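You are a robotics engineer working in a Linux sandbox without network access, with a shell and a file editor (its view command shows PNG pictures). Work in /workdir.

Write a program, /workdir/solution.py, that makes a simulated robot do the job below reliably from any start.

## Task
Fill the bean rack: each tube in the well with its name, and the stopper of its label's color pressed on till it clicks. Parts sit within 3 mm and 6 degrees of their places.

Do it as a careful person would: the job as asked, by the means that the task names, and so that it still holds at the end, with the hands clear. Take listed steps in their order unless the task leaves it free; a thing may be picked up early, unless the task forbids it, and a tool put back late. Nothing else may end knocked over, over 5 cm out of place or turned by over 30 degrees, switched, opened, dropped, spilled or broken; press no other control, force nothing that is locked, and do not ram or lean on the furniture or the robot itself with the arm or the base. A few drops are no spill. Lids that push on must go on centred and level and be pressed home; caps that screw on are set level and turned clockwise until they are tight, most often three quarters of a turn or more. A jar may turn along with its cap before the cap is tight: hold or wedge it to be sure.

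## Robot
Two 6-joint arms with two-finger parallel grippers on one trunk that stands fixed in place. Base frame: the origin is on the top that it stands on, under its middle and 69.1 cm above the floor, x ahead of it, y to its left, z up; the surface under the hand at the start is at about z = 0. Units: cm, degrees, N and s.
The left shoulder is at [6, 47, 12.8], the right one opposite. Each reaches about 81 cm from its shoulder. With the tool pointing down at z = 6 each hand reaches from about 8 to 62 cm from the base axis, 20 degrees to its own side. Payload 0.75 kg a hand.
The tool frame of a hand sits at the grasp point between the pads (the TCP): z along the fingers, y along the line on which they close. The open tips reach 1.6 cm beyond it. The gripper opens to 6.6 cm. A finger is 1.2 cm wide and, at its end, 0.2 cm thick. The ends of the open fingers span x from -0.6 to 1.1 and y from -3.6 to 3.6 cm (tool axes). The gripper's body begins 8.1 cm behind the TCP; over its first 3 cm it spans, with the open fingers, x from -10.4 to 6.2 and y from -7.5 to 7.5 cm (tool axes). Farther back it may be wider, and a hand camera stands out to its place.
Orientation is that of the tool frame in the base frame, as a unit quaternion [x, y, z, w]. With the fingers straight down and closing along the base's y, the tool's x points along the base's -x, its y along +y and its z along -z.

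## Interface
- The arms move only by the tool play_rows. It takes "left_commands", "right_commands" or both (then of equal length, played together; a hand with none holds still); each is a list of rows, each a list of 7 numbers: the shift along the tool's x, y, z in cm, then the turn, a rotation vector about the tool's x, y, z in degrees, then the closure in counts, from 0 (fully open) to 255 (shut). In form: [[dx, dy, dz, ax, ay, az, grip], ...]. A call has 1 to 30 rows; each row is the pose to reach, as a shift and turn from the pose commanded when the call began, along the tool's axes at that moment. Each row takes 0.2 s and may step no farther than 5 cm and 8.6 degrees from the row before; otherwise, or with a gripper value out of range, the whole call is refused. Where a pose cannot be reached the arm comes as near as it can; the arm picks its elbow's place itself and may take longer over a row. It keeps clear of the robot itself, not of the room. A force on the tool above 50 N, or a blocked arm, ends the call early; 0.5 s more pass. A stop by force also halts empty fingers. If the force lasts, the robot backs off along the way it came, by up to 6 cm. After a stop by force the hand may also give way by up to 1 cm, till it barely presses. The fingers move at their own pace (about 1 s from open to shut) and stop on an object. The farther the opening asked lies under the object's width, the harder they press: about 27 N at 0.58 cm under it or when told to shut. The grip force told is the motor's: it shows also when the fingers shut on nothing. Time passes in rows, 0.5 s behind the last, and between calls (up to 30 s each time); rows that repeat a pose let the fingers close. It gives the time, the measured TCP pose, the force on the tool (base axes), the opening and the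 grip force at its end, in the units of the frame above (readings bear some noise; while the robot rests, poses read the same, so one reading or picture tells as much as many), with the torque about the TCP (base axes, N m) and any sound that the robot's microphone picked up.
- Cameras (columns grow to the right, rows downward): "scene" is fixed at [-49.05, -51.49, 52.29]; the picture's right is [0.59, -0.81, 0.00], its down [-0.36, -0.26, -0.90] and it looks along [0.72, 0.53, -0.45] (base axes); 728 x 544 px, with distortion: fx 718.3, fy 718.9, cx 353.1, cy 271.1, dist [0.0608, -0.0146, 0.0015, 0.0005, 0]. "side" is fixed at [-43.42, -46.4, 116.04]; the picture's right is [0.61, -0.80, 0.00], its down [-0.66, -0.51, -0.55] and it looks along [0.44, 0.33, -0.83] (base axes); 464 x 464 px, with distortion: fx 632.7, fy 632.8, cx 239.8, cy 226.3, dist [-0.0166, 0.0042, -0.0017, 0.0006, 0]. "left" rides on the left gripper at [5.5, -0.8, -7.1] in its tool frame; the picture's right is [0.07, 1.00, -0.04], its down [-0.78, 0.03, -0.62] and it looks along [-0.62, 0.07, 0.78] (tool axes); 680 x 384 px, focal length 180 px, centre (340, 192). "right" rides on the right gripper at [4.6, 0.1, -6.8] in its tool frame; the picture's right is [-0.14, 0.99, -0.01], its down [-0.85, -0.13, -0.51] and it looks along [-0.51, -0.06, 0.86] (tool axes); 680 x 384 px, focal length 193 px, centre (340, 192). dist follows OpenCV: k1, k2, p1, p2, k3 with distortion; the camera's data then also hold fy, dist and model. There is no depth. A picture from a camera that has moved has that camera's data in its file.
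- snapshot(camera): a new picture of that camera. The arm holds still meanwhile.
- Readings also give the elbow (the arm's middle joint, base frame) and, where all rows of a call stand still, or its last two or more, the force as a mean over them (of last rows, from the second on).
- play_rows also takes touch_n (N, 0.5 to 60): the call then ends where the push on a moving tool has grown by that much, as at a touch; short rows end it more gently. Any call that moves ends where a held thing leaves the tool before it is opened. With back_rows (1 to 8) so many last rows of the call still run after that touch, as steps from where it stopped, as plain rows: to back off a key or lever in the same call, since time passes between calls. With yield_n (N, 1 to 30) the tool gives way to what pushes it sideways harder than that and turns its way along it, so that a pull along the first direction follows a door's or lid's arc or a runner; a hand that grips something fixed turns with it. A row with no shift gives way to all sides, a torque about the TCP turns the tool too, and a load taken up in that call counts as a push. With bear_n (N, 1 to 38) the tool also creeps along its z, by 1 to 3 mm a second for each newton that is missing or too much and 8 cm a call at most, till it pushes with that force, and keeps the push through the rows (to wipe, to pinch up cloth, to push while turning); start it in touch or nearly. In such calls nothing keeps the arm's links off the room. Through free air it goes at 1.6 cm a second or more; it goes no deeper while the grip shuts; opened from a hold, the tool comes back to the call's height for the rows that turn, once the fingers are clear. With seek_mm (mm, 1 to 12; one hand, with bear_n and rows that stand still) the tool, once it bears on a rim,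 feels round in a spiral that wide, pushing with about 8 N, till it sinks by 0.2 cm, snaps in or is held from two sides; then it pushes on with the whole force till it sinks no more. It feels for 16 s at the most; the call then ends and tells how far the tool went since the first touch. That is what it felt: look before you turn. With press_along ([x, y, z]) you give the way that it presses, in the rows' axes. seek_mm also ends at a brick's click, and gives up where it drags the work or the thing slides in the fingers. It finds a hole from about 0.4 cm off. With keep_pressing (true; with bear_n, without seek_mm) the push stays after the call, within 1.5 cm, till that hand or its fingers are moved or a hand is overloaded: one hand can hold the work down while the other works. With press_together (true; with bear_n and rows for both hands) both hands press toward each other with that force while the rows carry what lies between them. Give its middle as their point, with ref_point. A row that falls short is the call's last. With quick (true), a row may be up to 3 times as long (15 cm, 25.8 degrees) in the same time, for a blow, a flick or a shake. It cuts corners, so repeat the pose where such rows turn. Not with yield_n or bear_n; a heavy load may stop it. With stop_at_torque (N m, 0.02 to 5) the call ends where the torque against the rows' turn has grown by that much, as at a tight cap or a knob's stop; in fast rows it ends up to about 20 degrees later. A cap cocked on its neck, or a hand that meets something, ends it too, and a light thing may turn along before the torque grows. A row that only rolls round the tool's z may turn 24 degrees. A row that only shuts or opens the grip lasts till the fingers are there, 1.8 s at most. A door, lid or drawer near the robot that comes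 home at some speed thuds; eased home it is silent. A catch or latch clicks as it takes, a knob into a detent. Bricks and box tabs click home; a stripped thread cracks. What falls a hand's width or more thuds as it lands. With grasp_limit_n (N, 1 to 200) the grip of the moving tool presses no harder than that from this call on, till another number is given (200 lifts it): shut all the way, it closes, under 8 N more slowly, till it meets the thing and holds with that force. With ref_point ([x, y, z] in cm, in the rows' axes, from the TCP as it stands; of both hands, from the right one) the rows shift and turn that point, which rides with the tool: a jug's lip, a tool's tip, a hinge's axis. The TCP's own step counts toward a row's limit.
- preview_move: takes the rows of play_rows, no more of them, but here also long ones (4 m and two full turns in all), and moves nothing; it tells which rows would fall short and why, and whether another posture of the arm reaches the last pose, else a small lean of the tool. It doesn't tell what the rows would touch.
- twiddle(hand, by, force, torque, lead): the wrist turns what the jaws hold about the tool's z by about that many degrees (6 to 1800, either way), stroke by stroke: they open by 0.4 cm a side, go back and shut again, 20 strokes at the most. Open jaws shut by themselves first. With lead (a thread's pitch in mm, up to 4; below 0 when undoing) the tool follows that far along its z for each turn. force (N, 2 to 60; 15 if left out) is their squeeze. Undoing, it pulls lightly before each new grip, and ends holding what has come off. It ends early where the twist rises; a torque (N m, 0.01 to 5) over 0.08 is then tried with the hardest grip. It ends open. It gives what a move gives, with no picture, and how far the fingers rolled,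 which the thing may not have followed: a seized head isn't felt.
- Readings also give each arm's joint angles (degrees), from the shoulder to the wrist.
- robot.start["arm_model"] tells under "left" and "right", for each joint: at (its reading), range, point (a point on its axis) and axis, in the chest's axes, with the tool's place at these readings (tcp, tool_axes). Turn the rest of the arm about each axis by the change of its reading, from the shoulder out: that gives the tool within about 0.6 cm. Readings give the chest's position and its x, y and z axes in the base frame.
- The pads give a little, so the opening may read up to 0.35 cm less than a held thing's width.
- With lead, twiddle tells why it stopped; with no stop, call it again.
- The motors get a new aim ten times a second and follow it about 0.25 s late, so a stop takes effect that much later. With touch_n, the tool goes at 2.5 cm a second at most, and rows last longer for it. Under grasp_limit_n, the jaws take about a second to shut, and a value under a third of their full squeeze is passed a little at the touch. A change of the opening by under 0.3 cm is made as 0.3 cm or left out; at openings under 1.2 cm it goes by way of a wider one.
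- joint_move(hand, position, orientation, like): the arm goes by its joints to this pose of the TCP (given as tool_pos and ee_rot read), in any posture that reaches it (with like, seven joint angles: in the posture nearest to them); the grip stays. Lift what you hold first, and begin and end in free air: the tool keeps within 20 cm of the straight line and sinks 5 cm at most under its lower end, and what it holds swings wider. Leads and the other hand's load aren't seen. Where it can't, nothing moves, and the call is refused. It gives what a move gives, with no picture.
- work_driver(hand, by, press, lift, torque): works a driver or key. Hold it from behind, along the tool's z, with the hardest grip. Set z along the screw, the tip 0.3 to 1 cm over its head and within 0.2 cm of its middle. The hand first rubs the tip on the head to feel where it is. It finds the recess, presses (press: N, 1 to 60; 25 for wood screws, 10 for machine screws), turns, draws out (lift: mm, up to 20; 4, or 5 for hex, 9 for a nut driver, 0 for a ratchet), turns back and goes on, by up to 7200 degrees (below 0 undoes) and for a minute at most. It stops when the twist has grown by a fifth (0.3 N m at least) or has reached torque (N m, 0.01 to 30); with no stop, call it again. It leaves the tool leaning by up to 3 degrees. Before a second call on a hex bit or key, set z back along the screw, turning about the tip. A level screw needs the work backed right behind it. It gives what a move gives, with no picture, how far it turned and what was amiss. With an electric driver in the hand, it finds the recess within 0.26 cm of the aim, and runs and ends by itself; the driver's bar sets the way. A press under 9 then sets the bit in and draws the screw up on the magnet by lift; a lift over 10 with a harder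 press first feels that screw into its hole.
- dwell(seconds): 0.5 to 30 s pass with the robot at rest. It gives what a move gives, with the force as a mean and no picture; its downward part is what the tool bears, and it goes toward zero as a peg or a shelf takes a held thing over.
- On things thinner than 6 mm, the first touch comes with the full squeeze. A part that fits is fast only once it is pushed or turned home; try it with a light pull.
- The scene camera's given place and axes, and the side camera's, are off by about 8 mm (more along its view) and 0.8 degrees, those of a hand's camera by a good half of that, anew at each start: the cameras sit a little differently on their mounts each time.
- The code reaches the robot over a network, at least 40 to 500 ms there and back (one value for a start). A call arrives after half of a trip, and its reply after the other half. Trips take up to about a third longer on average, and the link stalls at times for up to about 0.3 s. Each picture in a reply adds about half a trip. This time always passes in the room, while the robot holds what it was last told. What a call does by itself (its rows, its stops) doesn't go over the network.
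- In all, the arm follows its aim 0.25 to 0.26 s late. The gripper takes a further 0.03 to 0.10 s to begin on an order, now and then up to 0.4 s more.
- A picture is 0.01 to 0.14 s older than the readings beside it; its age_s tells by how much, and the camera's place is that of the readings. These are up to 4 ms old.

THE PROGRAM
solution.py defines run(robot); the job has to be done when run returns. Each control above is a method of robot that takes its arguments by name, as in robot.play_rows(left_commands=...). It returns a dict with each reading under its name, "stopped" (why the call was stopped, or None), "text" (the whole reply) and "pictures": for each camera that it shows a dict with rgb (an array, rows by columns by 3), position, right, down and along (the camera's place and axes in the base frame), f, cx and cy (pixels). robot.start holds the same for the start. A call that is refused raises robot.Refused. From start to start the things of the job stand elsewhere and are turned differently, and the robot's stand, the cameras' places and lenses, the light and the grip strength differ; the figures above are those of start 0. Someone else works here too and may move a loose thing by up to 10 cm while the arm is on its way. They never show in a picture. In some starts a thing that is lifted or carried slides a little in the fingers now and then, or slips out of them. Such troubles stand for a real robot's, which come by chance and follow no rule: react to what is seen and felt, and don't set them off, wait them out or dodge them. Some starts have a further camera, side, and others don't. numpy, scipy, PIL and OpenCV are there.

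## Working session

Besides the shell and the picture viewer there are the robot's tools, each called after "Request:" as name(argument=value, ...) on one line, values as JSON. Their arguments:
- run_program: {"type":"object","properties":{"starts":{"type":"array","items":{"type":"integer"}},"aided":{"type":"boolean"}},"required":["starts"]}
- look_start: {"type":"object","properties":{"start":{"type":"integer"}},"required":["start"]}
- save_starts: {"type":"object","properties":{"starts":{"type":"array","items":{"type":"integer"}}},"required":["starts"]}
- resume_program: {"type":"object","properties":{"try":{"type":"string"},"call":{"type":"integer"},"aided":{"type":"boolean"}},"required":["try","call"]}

Start 0 reads:
t: 0.0
left_tool_pos: [34.6, 7.0, 24.7]
left_ee_rot: [0.003, 1.0, 0.01, -0.007]
left_ft_force: [0.8, -0.6, 0.1]
left_torque: [0.02, 0.0, 0.02]
left_opening: 6.61
left_grip_force: 0.1
left_joint angles: [54.4, 33.0, 0.0, 37.6, 0.0, 110.8, 54.0]
left_elbow: [18.4, 29.59, 34.7]
right_tool_pos: [34.32, -23.76, 21.9]
right_ee_rot: [-0.003, 1.0, -0.007, -0.008]
right_ft_force: [0.5, -0.5, -0.2]
right_torque: [0.05, 0.0, -0.01]
right_opening: 6.61
right_grip_force: 0.1
right_joint angles: [39.4, 2.1, 0.0, 89.2, 0.0, 89.9, 39.1]
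right_elbow: [11.5, -42.5, 42.59]
chest position: [0.0, -0.01, 12.8]
chest axes: [[1.0, 0.0, 0.0], [0.0, 1.0, 0.0], [0.0, 0.0, 1.0]]
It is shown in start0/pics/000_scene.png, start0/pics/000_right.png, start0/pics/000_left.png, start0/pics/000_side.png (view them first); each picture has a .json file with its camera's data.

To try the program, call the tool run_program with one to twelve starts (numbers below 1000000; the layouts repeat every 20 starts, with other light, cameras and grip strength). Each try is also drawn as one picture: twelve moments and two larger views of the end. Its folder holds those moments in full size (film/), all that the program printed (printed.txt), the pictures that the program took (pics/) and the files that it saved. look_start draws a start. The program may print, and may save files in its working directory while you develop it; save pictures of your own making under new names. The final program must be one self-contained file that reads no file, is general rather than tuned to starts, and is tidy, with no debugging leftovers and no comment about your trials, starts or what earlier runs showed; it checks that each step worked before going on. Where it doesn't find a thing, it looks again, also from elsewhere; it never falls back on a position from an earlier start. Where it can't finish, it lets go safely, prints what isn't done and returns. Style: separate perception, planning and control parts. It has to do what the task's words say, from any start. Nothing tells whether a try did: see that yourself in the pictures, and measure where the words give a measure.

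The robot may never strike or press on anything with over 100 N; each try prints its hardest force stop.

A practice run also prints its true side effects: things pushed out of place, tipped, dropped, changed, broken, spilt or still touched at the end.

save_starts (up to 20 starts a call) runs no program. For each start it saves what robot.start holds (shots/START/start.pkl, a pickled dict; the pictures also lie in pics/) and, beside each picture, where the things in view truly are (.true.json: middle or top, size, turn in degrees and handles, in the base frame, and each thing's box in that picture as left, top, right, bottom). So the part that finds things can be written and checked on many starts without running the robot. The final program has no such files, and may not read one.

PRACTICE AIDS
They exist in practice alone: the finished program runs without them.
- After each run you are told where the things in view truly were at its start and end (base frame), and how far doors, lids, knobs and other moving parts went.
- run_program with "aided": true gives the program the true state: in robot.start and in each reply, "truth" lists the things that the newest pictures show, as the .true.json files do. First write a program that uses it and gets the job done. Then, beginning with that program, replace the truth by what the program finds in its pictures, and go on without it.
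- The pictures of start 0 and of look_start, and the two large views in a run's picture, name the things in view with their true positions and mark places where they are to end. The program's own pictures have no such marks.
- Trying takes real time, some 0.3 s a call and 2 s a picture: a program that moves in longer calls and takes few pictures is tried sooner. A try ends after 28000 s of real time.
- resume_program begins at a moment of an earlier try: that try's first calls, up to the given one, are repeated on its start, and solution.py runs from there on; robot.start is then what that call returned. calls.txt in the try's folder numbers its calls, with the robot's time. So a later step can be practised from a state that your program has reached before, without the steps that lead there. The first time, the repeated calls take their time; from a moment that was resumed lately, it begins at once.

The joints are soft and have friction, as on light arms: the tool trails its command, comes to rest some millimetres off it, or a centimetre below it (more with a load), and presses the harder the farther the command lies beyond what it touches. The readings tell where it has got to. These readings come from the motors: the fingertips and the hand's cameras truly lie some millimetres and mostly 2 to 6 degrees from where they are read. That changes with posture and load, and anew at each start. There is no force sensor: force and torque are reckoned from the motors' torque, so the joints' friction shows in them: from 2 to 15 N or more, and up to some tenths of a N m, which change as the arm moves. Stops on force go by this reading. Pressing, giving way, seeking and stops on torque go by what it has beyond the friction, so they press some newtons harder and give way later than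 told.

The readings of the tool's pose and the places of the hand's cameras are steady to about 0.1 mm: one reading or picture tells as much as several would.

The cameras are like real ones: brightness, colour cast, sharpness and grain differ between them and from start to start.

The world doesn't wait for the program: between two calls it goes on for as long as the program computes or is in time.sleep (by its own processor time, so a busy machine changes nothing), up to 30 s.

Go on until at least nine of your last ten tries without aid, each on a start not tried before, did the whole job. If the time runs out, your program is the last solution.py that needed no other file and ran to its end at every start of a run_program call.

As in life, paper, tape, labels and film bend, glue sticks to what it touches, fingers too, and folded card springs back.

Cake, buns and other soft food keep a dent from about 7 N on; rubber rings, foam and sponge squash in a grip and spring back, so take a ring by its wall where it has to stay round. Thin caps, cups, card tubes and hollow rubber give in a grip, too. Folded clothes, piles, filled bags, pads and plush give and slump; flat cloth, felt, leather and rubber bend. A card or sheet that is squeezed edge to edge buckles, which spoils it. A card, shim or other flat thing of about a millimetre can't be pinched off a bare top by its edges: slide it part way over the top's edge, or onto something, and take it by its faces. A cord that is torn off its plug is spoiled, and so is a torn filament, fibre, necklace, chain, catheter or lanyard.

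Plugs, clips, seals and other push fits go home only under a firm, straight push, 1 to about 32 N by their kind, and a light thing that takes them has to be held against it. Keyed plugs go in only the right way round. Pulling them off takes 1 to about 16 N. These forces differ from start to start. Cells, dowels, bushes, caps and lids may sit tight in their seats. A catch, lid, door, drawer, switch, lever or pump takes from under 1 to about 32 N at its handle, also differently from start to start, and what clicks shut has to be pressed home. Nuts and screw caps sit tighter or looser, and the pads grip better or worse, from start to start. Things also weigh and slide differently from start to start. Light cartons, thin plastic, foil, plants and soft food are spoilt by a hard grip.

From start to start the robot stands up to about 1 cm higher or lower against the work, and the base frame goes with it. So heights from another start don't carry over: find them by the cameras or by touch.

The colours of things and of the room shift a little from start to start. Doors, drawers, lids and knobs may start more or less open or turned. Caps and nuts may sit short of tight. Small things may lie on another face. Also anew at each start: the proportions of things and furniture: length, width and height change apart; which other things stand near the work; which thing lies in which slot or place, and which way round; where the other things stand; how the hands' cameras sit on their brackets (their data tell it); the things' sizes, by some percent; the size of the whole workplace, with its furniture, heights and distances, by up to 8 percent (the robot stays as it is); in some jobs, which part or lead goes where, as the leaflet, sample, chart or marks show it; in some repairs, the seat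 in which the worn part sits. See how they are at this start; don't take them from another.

```bash
cd /workdir && ls -laR . | head -50 && cat start0/pics/*.json; nproc; free -g; python3 -c "import cv2, scipy, numpy; print(cv2.__version__, scipy.__version__, numpy.__version__)"; pip list 2>/dev/null
```

```text
.:
total 16
drwxr-xr-x  4 agent agent 4096 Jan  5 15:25 .
drwxr-xr-x 22 root  root  4096 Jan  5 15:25 ..
drwxr-xr-x  2 agent agent 4096 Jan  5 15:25 pics
drwxr-xr-x  3 agent agent 4096 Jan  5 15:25 start0

./pics:
total 8
drwxr-xr-x 2 agent agent 4096 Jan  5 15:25 .
drwxr-xr-x 4 agent agent 4096 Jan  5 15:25 ..

./start0:
total 12
drwxr-xr-x 3 agent agent 4096 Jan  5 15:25 .
drwxr-xr-x 4 agent agent 4096 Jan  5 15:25 ..
drwxr-xr-x 2 agent agent 4096 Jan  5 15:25 pics

./start0/pics:
total 1588
drwxr-xr-x 2 agent agent   4096 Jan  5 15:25 .
drwxr-xr-x 3 agent agent   4096 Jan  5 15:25 ..
-rw-r--r-- 1 agent agent    191 Jan  1  1970 000_left.json
-rw-r--r-- 1 agent agent 384204 Jan  1  1970 000_left.png
-rw-r--r-- 1 agent agent    198 Jan  1  1970 000_right.json
-rw-r--r-- 1 agent agent 352471 Jan  1  1970 000_right.png
-rw-r--r-- 1 agent agent    274 Jan  1  1970 000_scene.json
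-rw-r--r-- 1 agent agent 540141 Jan  1  1970 000_scene.png
-rw-r--r-- 1 agent agent    275 Jan  1  1970 000_side.json
-rw-r--r-- 1 agent agent 318788 Jan  1  1970 000_side.png
{"position": [29.24, 6.17, 31.88], "right": [-0.0592, 0.9967, 0.0567], "down": [0.795, 0.0127, 0.6065], "along": [0.6038, 0.081, -0.793], "f": 180.0, "cx": 340.0, "cy": 192.0, "age_s": 0.041}{"position": [29.86, -23.59, 28.59], "right": [0.1379, 0.9905, -0.0066], "down": [0.8586, -0.1162, 0.4993], "along": [0.4937, -0.0745, -0.8664], "f": 193.1, "cx": 340.0, "cy": 192.0, "age_s": 0.054}{"position": [-49.05, -51.49, 52.29], "right": [0.5928, -0.8054, 0.0], "down": [-0.3589, -0.2641, -0.8952], "along": [0.721, 0.5307, -0.4456], "f": 718.3, "cx": 353.1, "cy": 271.1, "fy": 718.9, "dist": [0.0608, -0.0146, 0.0015, 0.0005, 0], "model": "radial", "age_s": 0.079}{"position": [-43.42, -46.4, 116.04], "right": [0.6051, -0.7962, 0.0], "down": [-0.6646, -0.5051, -0.5507], "along": [0.4384, 0.3332, -0.8347], "f": 632.7, "cx": 239.8, "cy": 226.3, "fy": 632.8, "dist": [-0.0166, 0.0042, -0.0017, 0.0006, 0], "model": "radial", "age_s": 0.09}2
               total        used        free      shared  buff/cache   available
Mem:               3           0           3           0           0           3
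Swap:              0           0           0
4.12.0 1.16.1 2.3.5
```

View /workdir/start0/pics/000_scene.png

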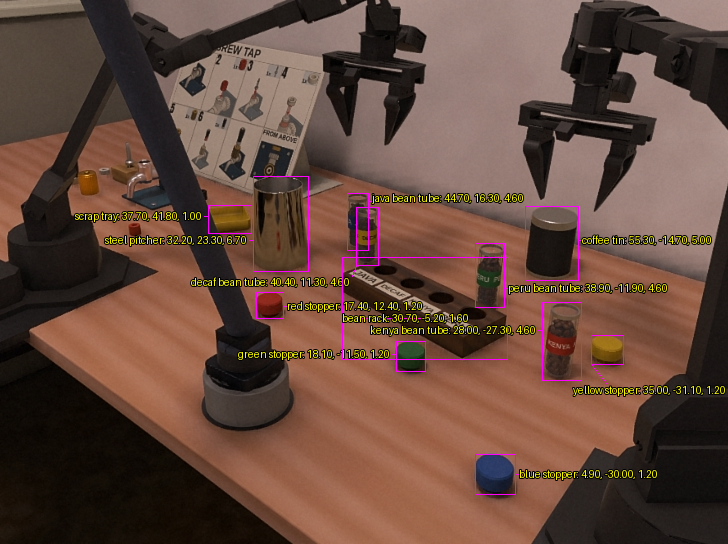

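View /workdir/start0/pics/000_right.png

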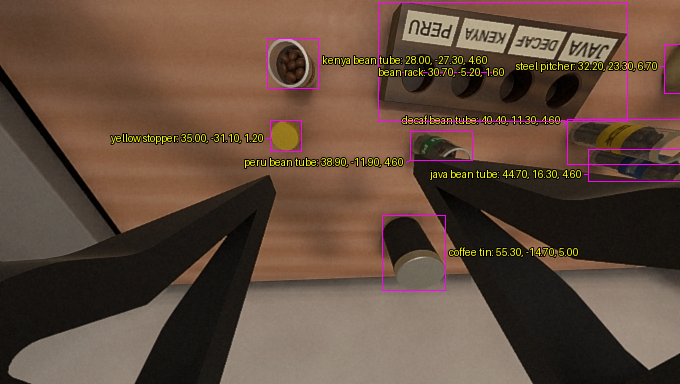

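View /workdir/start0/pics/000_left.png

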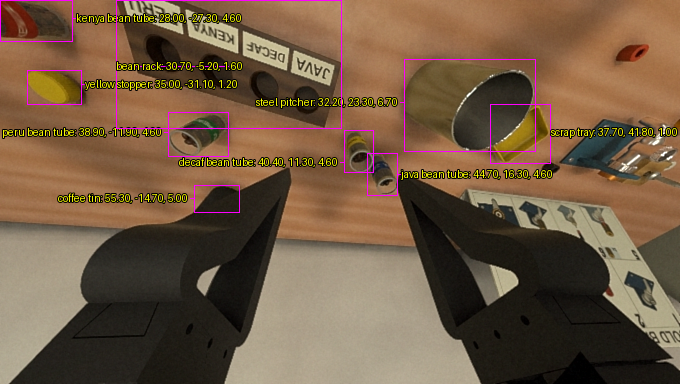

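View /workdir/start0/pics/000_side.png

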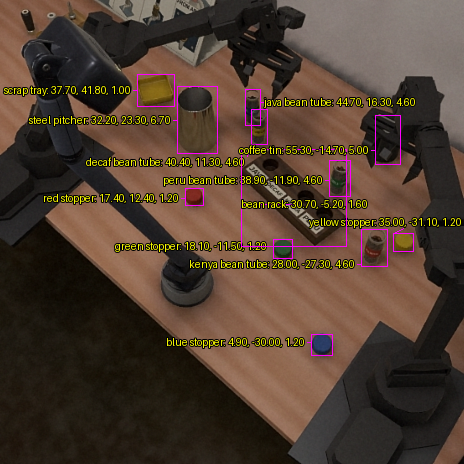

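Request:
save_starts(starts=[0,1,2,3,4,5,6,7,8,9,10,11,12,13,14,15,16,17,18,19])

```text
shots/0: start.pkl, pics/000_scene.true.json, pics/000_right.true.json, pics/000_left.true.json, pics/000_side.true.json
shots/1: start.pkl, pics/000_scene.true.json, pics/000_right.true.json, pics/000_left.true.json, pics/000_side.true.json
shots/2: start.pkl, pics/000_scene.true.json, pics/000_right.true.json, pics/000_left.true.json, pics/000_side.true.json
shots/3: start.pkl, pics/000_scene.true.json, pics/000_right.true.json, pics/000_left.true.json, pics/000_side.true.json
shots/4: start.pkl, pics/000_scene.true.json, pics/000_right.true.json, pics/000_left.true.json, pics/000_side.true.json
shots/5: start.pkl, pics/000_scene.true.json, pics/000_right.true.json, pics/000_left.true.json, pics/000_side.true.json
shots/6: start.pkl, pics/000_scene.true.json, pics/000_right.true.json, pics/000_left.true.json, pics/000_side.true.json
shots/7: start.pkl, pics/000_scene.true.json, pics/000_right.true.json, pics/000_left.true.json, pics/000_side.true.json
shots/8: start.pkl, pics/000_scene.true.json, pics/000_right.true.json, pics/000_left.true.json, pics/000_side.true.json
shots/9: start.pkl, pics/000_scene.true.json, pics/000_right.true.json, pics/000_left.true.json, pics/000_side.true.json
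shots/10: start.pkl, pics/000_scene.true.json, pics/000_right.true.json, pics/000_left.true.json, pics/000_side.true.json
shots/11: start.pkl, pics/000_scene.true.json, pics/000_right.true.json, pics/000_left.true.json, pics/000_side.true.json
shots/12: start.pkl, pics/000_scene.true.json, pics/000_right.true.json, pics/000_left.true.json, pics/000_side.true.json
shots/13: start.pkl, pics/000_scene.true.json, pics/000_right.true.json, pics/000_left.true.json, pics/000_side.true.json
shots/14: start.pkl, pics/000_scene.true.json, pics/000_right.true.json, pics/000_left.true.json, pics/000_side.true.json
shots/15: start.pkl, pics/000_scene.true.json, pics/000_right.true.json, pics/000_left.true.json, pics/000_side.true.json
shots/16: start.pkl, pics/000_scene.true.json, pics/000_right.true.json, pics/000_left.true.json, pics/000_side.true.json
shots/17: start.pkl, pics/000_scene.true.json, pics/000_right.true.json, pics/000_left.true.json, pics/000_side.true.json
shots/18: start.pkl, pics/000_scene.true.json, pics/000_right.true.json, pics/000_left.true.json, pics/000_side.true.json
shots/19: start.pkl, pics/000_scene.true.json, pics/000_right.true.json, pics/000_left.true.json, pics/000_side.true.json
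```

```bash
cd /workdir && ls shots/0 shots/0/pics; cat shots/0/pics/000_scene.true.json; python3 -c "
import pickle
d=pickle.load(open('shots/0/start.pkl','rb'))
for k,v in d.items():
    if k=='pictures':
        for c,p in v.items(): print(c,{a:(b if a!='rgb' else b.shape) for a,b in p.items()})
    else: print(k,repr(v))
"; python3 -c "import torch" ; python3 -c "import sklearn"; python3 -c "import matplotlib"; which gcc g++ cc; fc-list | head; find / -name "*.ttf" 2>/dev/null | head; python3 --version
```

```text
shots/0:
pics
start.pkl

shots/0/pics:
000_left.json
000_left.png
000_left.true.json
000_right.json
000_right.png
000_right.true.json
000_scene.json
000_scene.png
000_scene.true.json
000_side.json
000_side.png
000_side.true.json
{"time_s": 0.0, "things": [{"name": "java bean tube", "centre": [44.7, 16.3, 4.6], "size": [3.4, 3.4, 9.3], "yaw": -19.0, "tilt": 0, "foot_top_z": [0.0, 9.2], "box": [347, 193, 368, 250]}, {"name": "decaf bean tube", "centre": [40.4, 11.3, 4.6], "size": [3.4, 3.4, 9.3], "yaw": -150.0, "tilt": 0, "foot_top_z": [0.0, 9.2], "box": [356, 207, 378, 265]}, {"name": "kenya bean tube", "centre": [28.0, -27.3, 4.6], "size": [3.4, 3.4, 9.3], "yaw": 161.0, "tilt": 0, "foot_top_z": [0.0, 9.2], "box": [542, 302, 581, 380]}, {"name": "peru bean tube", "centre": [38.9, -11.9, 4.6], "size": [3.4, 3.4, 9.3], "yaw": 9.0, "tilt": 0, "foot_top_z": [0.0, 9.2], "box": [475, 243, 504, 307]}, {"name": "blue stopper", "centre": [4.9, -30.0, 1.2], "size": [3.8, 3.8, 2.5], "yaw": -89.0, "tilt": 0, "foot_top_z": [0.0, 2.5], "box": [475, 454, 515, 494]}, {"name": "yellow stopper", "centre": [35.0, -31.1, 1.2], "size": [3.8, 3.8, 2.5], "yaw": -67.0, "tilt": 0, "foot_top_z": [0.0, 2.5], "box": [591, 335, 623, 364]}, {"name": "red stopper", "centre": [17.4, 12.4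, 1.2], "size": [3.8, 3.8, 2.5], "yaw": -141.0, "tilt": 0, "foot_top_z": [0.0, 2.5], "box": [256, 292, 283, 318]}, {"name": "green stopper", "centre": [18.1, -11.5, 1.2], "size": [3.8, 3.8, 2.5], "yaw": -56.0, "tilt": 0, "foot_top_z": [0.0, 2.5], "box": [396, 341, 425, 371]}, {"name": "steel pitcher", "centre": [32.2, 23.3, 6.7], "size": [9.3, 9.3, 13.5], "yaw": -127.0, "tilt": 0, "foot_top_z": [0.0, 13.5], "box": [253, 176, 308, 271]}, {"name": "bean rack", "centre": [30.7, -5.2, 1.6], "size": [24.6, 8.9, 3.4], "yaw": -103.0, "tilt": 0, "foot_top_z": [0.0, 3.3], "box": [342, 257, 507, 359]}, {"name": "coffee tin", "centre": [55.3, -14.7, 5.0], "size": [7.0, 7.0, 10.0], "yaw": 172.0, "tilt": 0, "foot_top_z": [0.0, 10.0], "box": [525, 206, 578, 280]}, {"name": "scrap tray", "centre": [37.7, 41.8, 1.0], "size": [8.1, 8.1, 2.2], "yaw": -126.0, "tilt": 0, "foot_top_z": [0.0, 2.1], "box": [208, 205, 251, 233]}]}stopped None
text 't: 0.0\nleft_tool_pos: [34.6, 7.0, 24.7]\nleft_ee_rot: [0.003, 1.0, 0.01, -0.007]\nleft_ft_force: [0.8, -0.6, 0.1]\nleft_torque: [0.02, 0.0, 0.02]\nleft_opening: 6.61\nleft_grip_force: 0.1\nleft_joint angles: [54.4, 33.0, 0.0, 37.6, 0.0, 110.8, 54.0]\nleft_elbow: [18.4, 29.59, 34.7]\nright_tool_pos: [34.32, -23.76, 21.9]\nright_ee_rot: [-0.003, 1.0, -0.007, -0.008]\nright_ft_force: [0.5, -0.5, -0.2]\nright_torque: [0.05, 0.0, -0.01]\nright_opening: 6.61\nright_grip_force: 0.1\nright_joint angles: [39.4, 2.1, 0.0, 89.2, 0.0, 89.9, 39.1]\nright_elbow: [11.5, -42.5, 42.59]\nchest position: [0.0, -0.01, 12.8]\nchest axes: [[1.0, 0.0, 0.0], [0.0, 1.0, 0.0], [0.0, 0.0, 1.0]]'
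t 0.0
left_tool_pos [34.6, 7.0, 24.7]
left_ee_rot [0.003, 1.0, 0.01, -0.007]
left_ft_force [0.8, -0.6, 0.1]
left_torque [0.02, 0.0, 0.02]
left_opening 6.61
left_grip_force 0.1
left_joint angles [54.4, 33.0, 0.0, 37.6, 0.0, 110.8, 54.0]
left_elbow [18.4, 29.59, 34.7]
right_tool_pos [34.32, -23.76, 21.9]
right_ee_rot [-0.003, 1.0, -0.007, -0.008]
right_ft_force [0.5, -0.5, -0.2]
right_torque [0.05, 0.0, -0.01]
right_opening 6.61
right_grip_force 0.1
right_joint angles [39.4, 2.1, 0.0, 89.2, 0.0, 89.9, 39.1]
right_elbow [11.5, -42.5, 42.59]
chest position [0.0, -0.01, 12.8]
chest axes [[1.0, 0.0, 0.0], [0.0, 1.0, 0.0], [0.0, 0.0, 1.0]]
scene {'position': array([-49.05, -51.49,  52.29]), 'right': array([ 0.5928, -0.8054,  0.    ]), 'down': array([-0.3589, -0.2641, -0.8952]), 'along': array([ 0.721 ,  0.5307, -0.4456]), 'f': 718.3, 'cx': 353.1, 'cy': 271.1, 'fy': 718.9, 'dist': array([ 0.0608, -0.0146,  0.0015,  0.0005,  0.    ]), 'model': 'radial', 'age_s': 0.079, 'rgb': (544, 728, 3)}
right {'position': array([ 29.86, -23.59,  28.59]), 'right': array([ 0.1379,  0.9905, -0.0066]), 'down': array([ 0.8586, -0.1162,  0.4993]), 'along': array([ 0.4937, -0.0745, -0.8664]), 'f': 193.1, 'cx': 340.0, 'cy': 192.0, 'age_s': 0.054, 'rgb': (384, 680, 3)}
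left {'position': array([29.24,  6.17, 31.88]), 'right': array([-0.0592,  0.9967,  0.0567]), 'down': array([0.795 , 0.0127, 0.6065]), 'along': array([ 0.6038,  0.081 , -0.793 ]), 'f': 180.0, 'cx': 340.0, 'cy': 192.0, 'age_s': 0.041, 'rgb': (384, 680, 3)}
side {'position': array([-43.42, -46.4 , 116.04]), 'right': array([ 0.6051, -0.7962,  0.    ]), 'down': array([-0.6646, -0.5051, -0.5507]), 'along': array([ 0.4384,  0.3332, -0.8347]), 'f': 632.7, 'cx': 239.8, 'cy': 226.3, 'fy': 632.8, 'dist': array([-0.0166,  0.0042, -0.0017,  0.0006,  0.    ]), 'model': 'radial', 'age_s': 0.09, 'rgb': (464, 464, 3)}
arm_model {'left': {'at': [54.44, 33.05, 0.0, 37.55, 0.04, 110.79, 54.02], 'range': [[-175.0, 175.0], [-104.0, 70.0], [0.0, 0.0], [2.0, 178.0], [-175.0, 175.0], [-105.0, 126.0], [-175.0, 175.0]], 'point': [[6.0, 47.0, -4.8], [6.0, 47.0, 0.0], [6.0, 47.0, 0.0], [18.42, 29.63, 21.9], [29.39, 14.28, 28.55], [34.87, 6.61, 31.87], [34.72, 6.81, 21.4]], 'axis': [[0.0, 0.0, -1.0], [0.8135, 0.5815, 0.0], [0.0, 0.0, 0.0], [0.8135, 0.5815, 0.0], [-0.5485, 0.7673, -0.3321], [0.8136, 0.5814, -0.0006], [0.0146, -0.0194, 0.9997]], 'slides': [False, False, False, False, False, False, False], 'tcp': [34.59, 7.0, 11.9], 'tool_axes': [[-0.9999, 0.0067, 0.0139], [0.007, 0.9998, 0.0193], [-0.0138, 0.0194, -0.9997]]}, 'right': {'at': [39.39, 2.13, 0.0, 89.22, 0.0, 89.92, 39.08], 'range': [[-175.0, 175.0], [-104.0, 70.0], [0.0, 0.0], [2.0, 178.0], [-175.0, 175.0], [-105.0, 126.0], [-175.0, 175.0]], 'point': [[6.0, -47.0, -4.8], [6.0, -47.0, 0.0], [6.0, -47.0, 0.0], [11.46, -42.52, 29.76], [26.91, -29.83, 29.29], [34.64, -23.49, 29.06], [34.46, -23.63, 18.59]], 'axis': [[0.0, 0.0, 1.0], [-0.6345, 0.7729, 0.0], [0.0, 0.0, 0.0], [-0.6345, 0.7729, 0.0], [0.7727, 0.6344, -0.0234], [-0.6345, 0.7729, -0.0001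], [-0.0169, -0.014, -0.9998]], 'slides': [False, False, False, False, False, False, False], 'tcp': [34.31, -23.77, 9.09], 'tool_axes': [[-0.9999, -0.0045, 0.0162], [-0.0047, 0.9999, -0.0139], [-0.0161, -0.014, -0.9998]]}}
Python 3.13.15Traceback (most recent call last):
  File "<string>", line 1, in <module>
    import torch
ModuleNotFoundError: No module named 'torch'
Traceback (most recent call last):
  File "<string>", line 1, in <module>
    import sklearn
ModuleNotFoundError: No module named 'sklearn'
Traceback (most recent call last):
  File "<string>", line 1, in <module>
    import matplotlib
ModuleNotFoundError: No module named 'matplotlib'
which: no gcc in (/usr/local/sbin:/usr/local/bin:/usr/sbin:/usr/bin:/sbin:/bin)
which: no g++ in (/usr/local/sbin:/usr/local/bin:/usr/sbin:/usr/bin:/sbin:/bin)
which: no cc in (/usr/local/sbin:/usr/local/bin:/usr/sbin:/usr/bin:/sbin:/bin)
bash: fc-list: command not found
```

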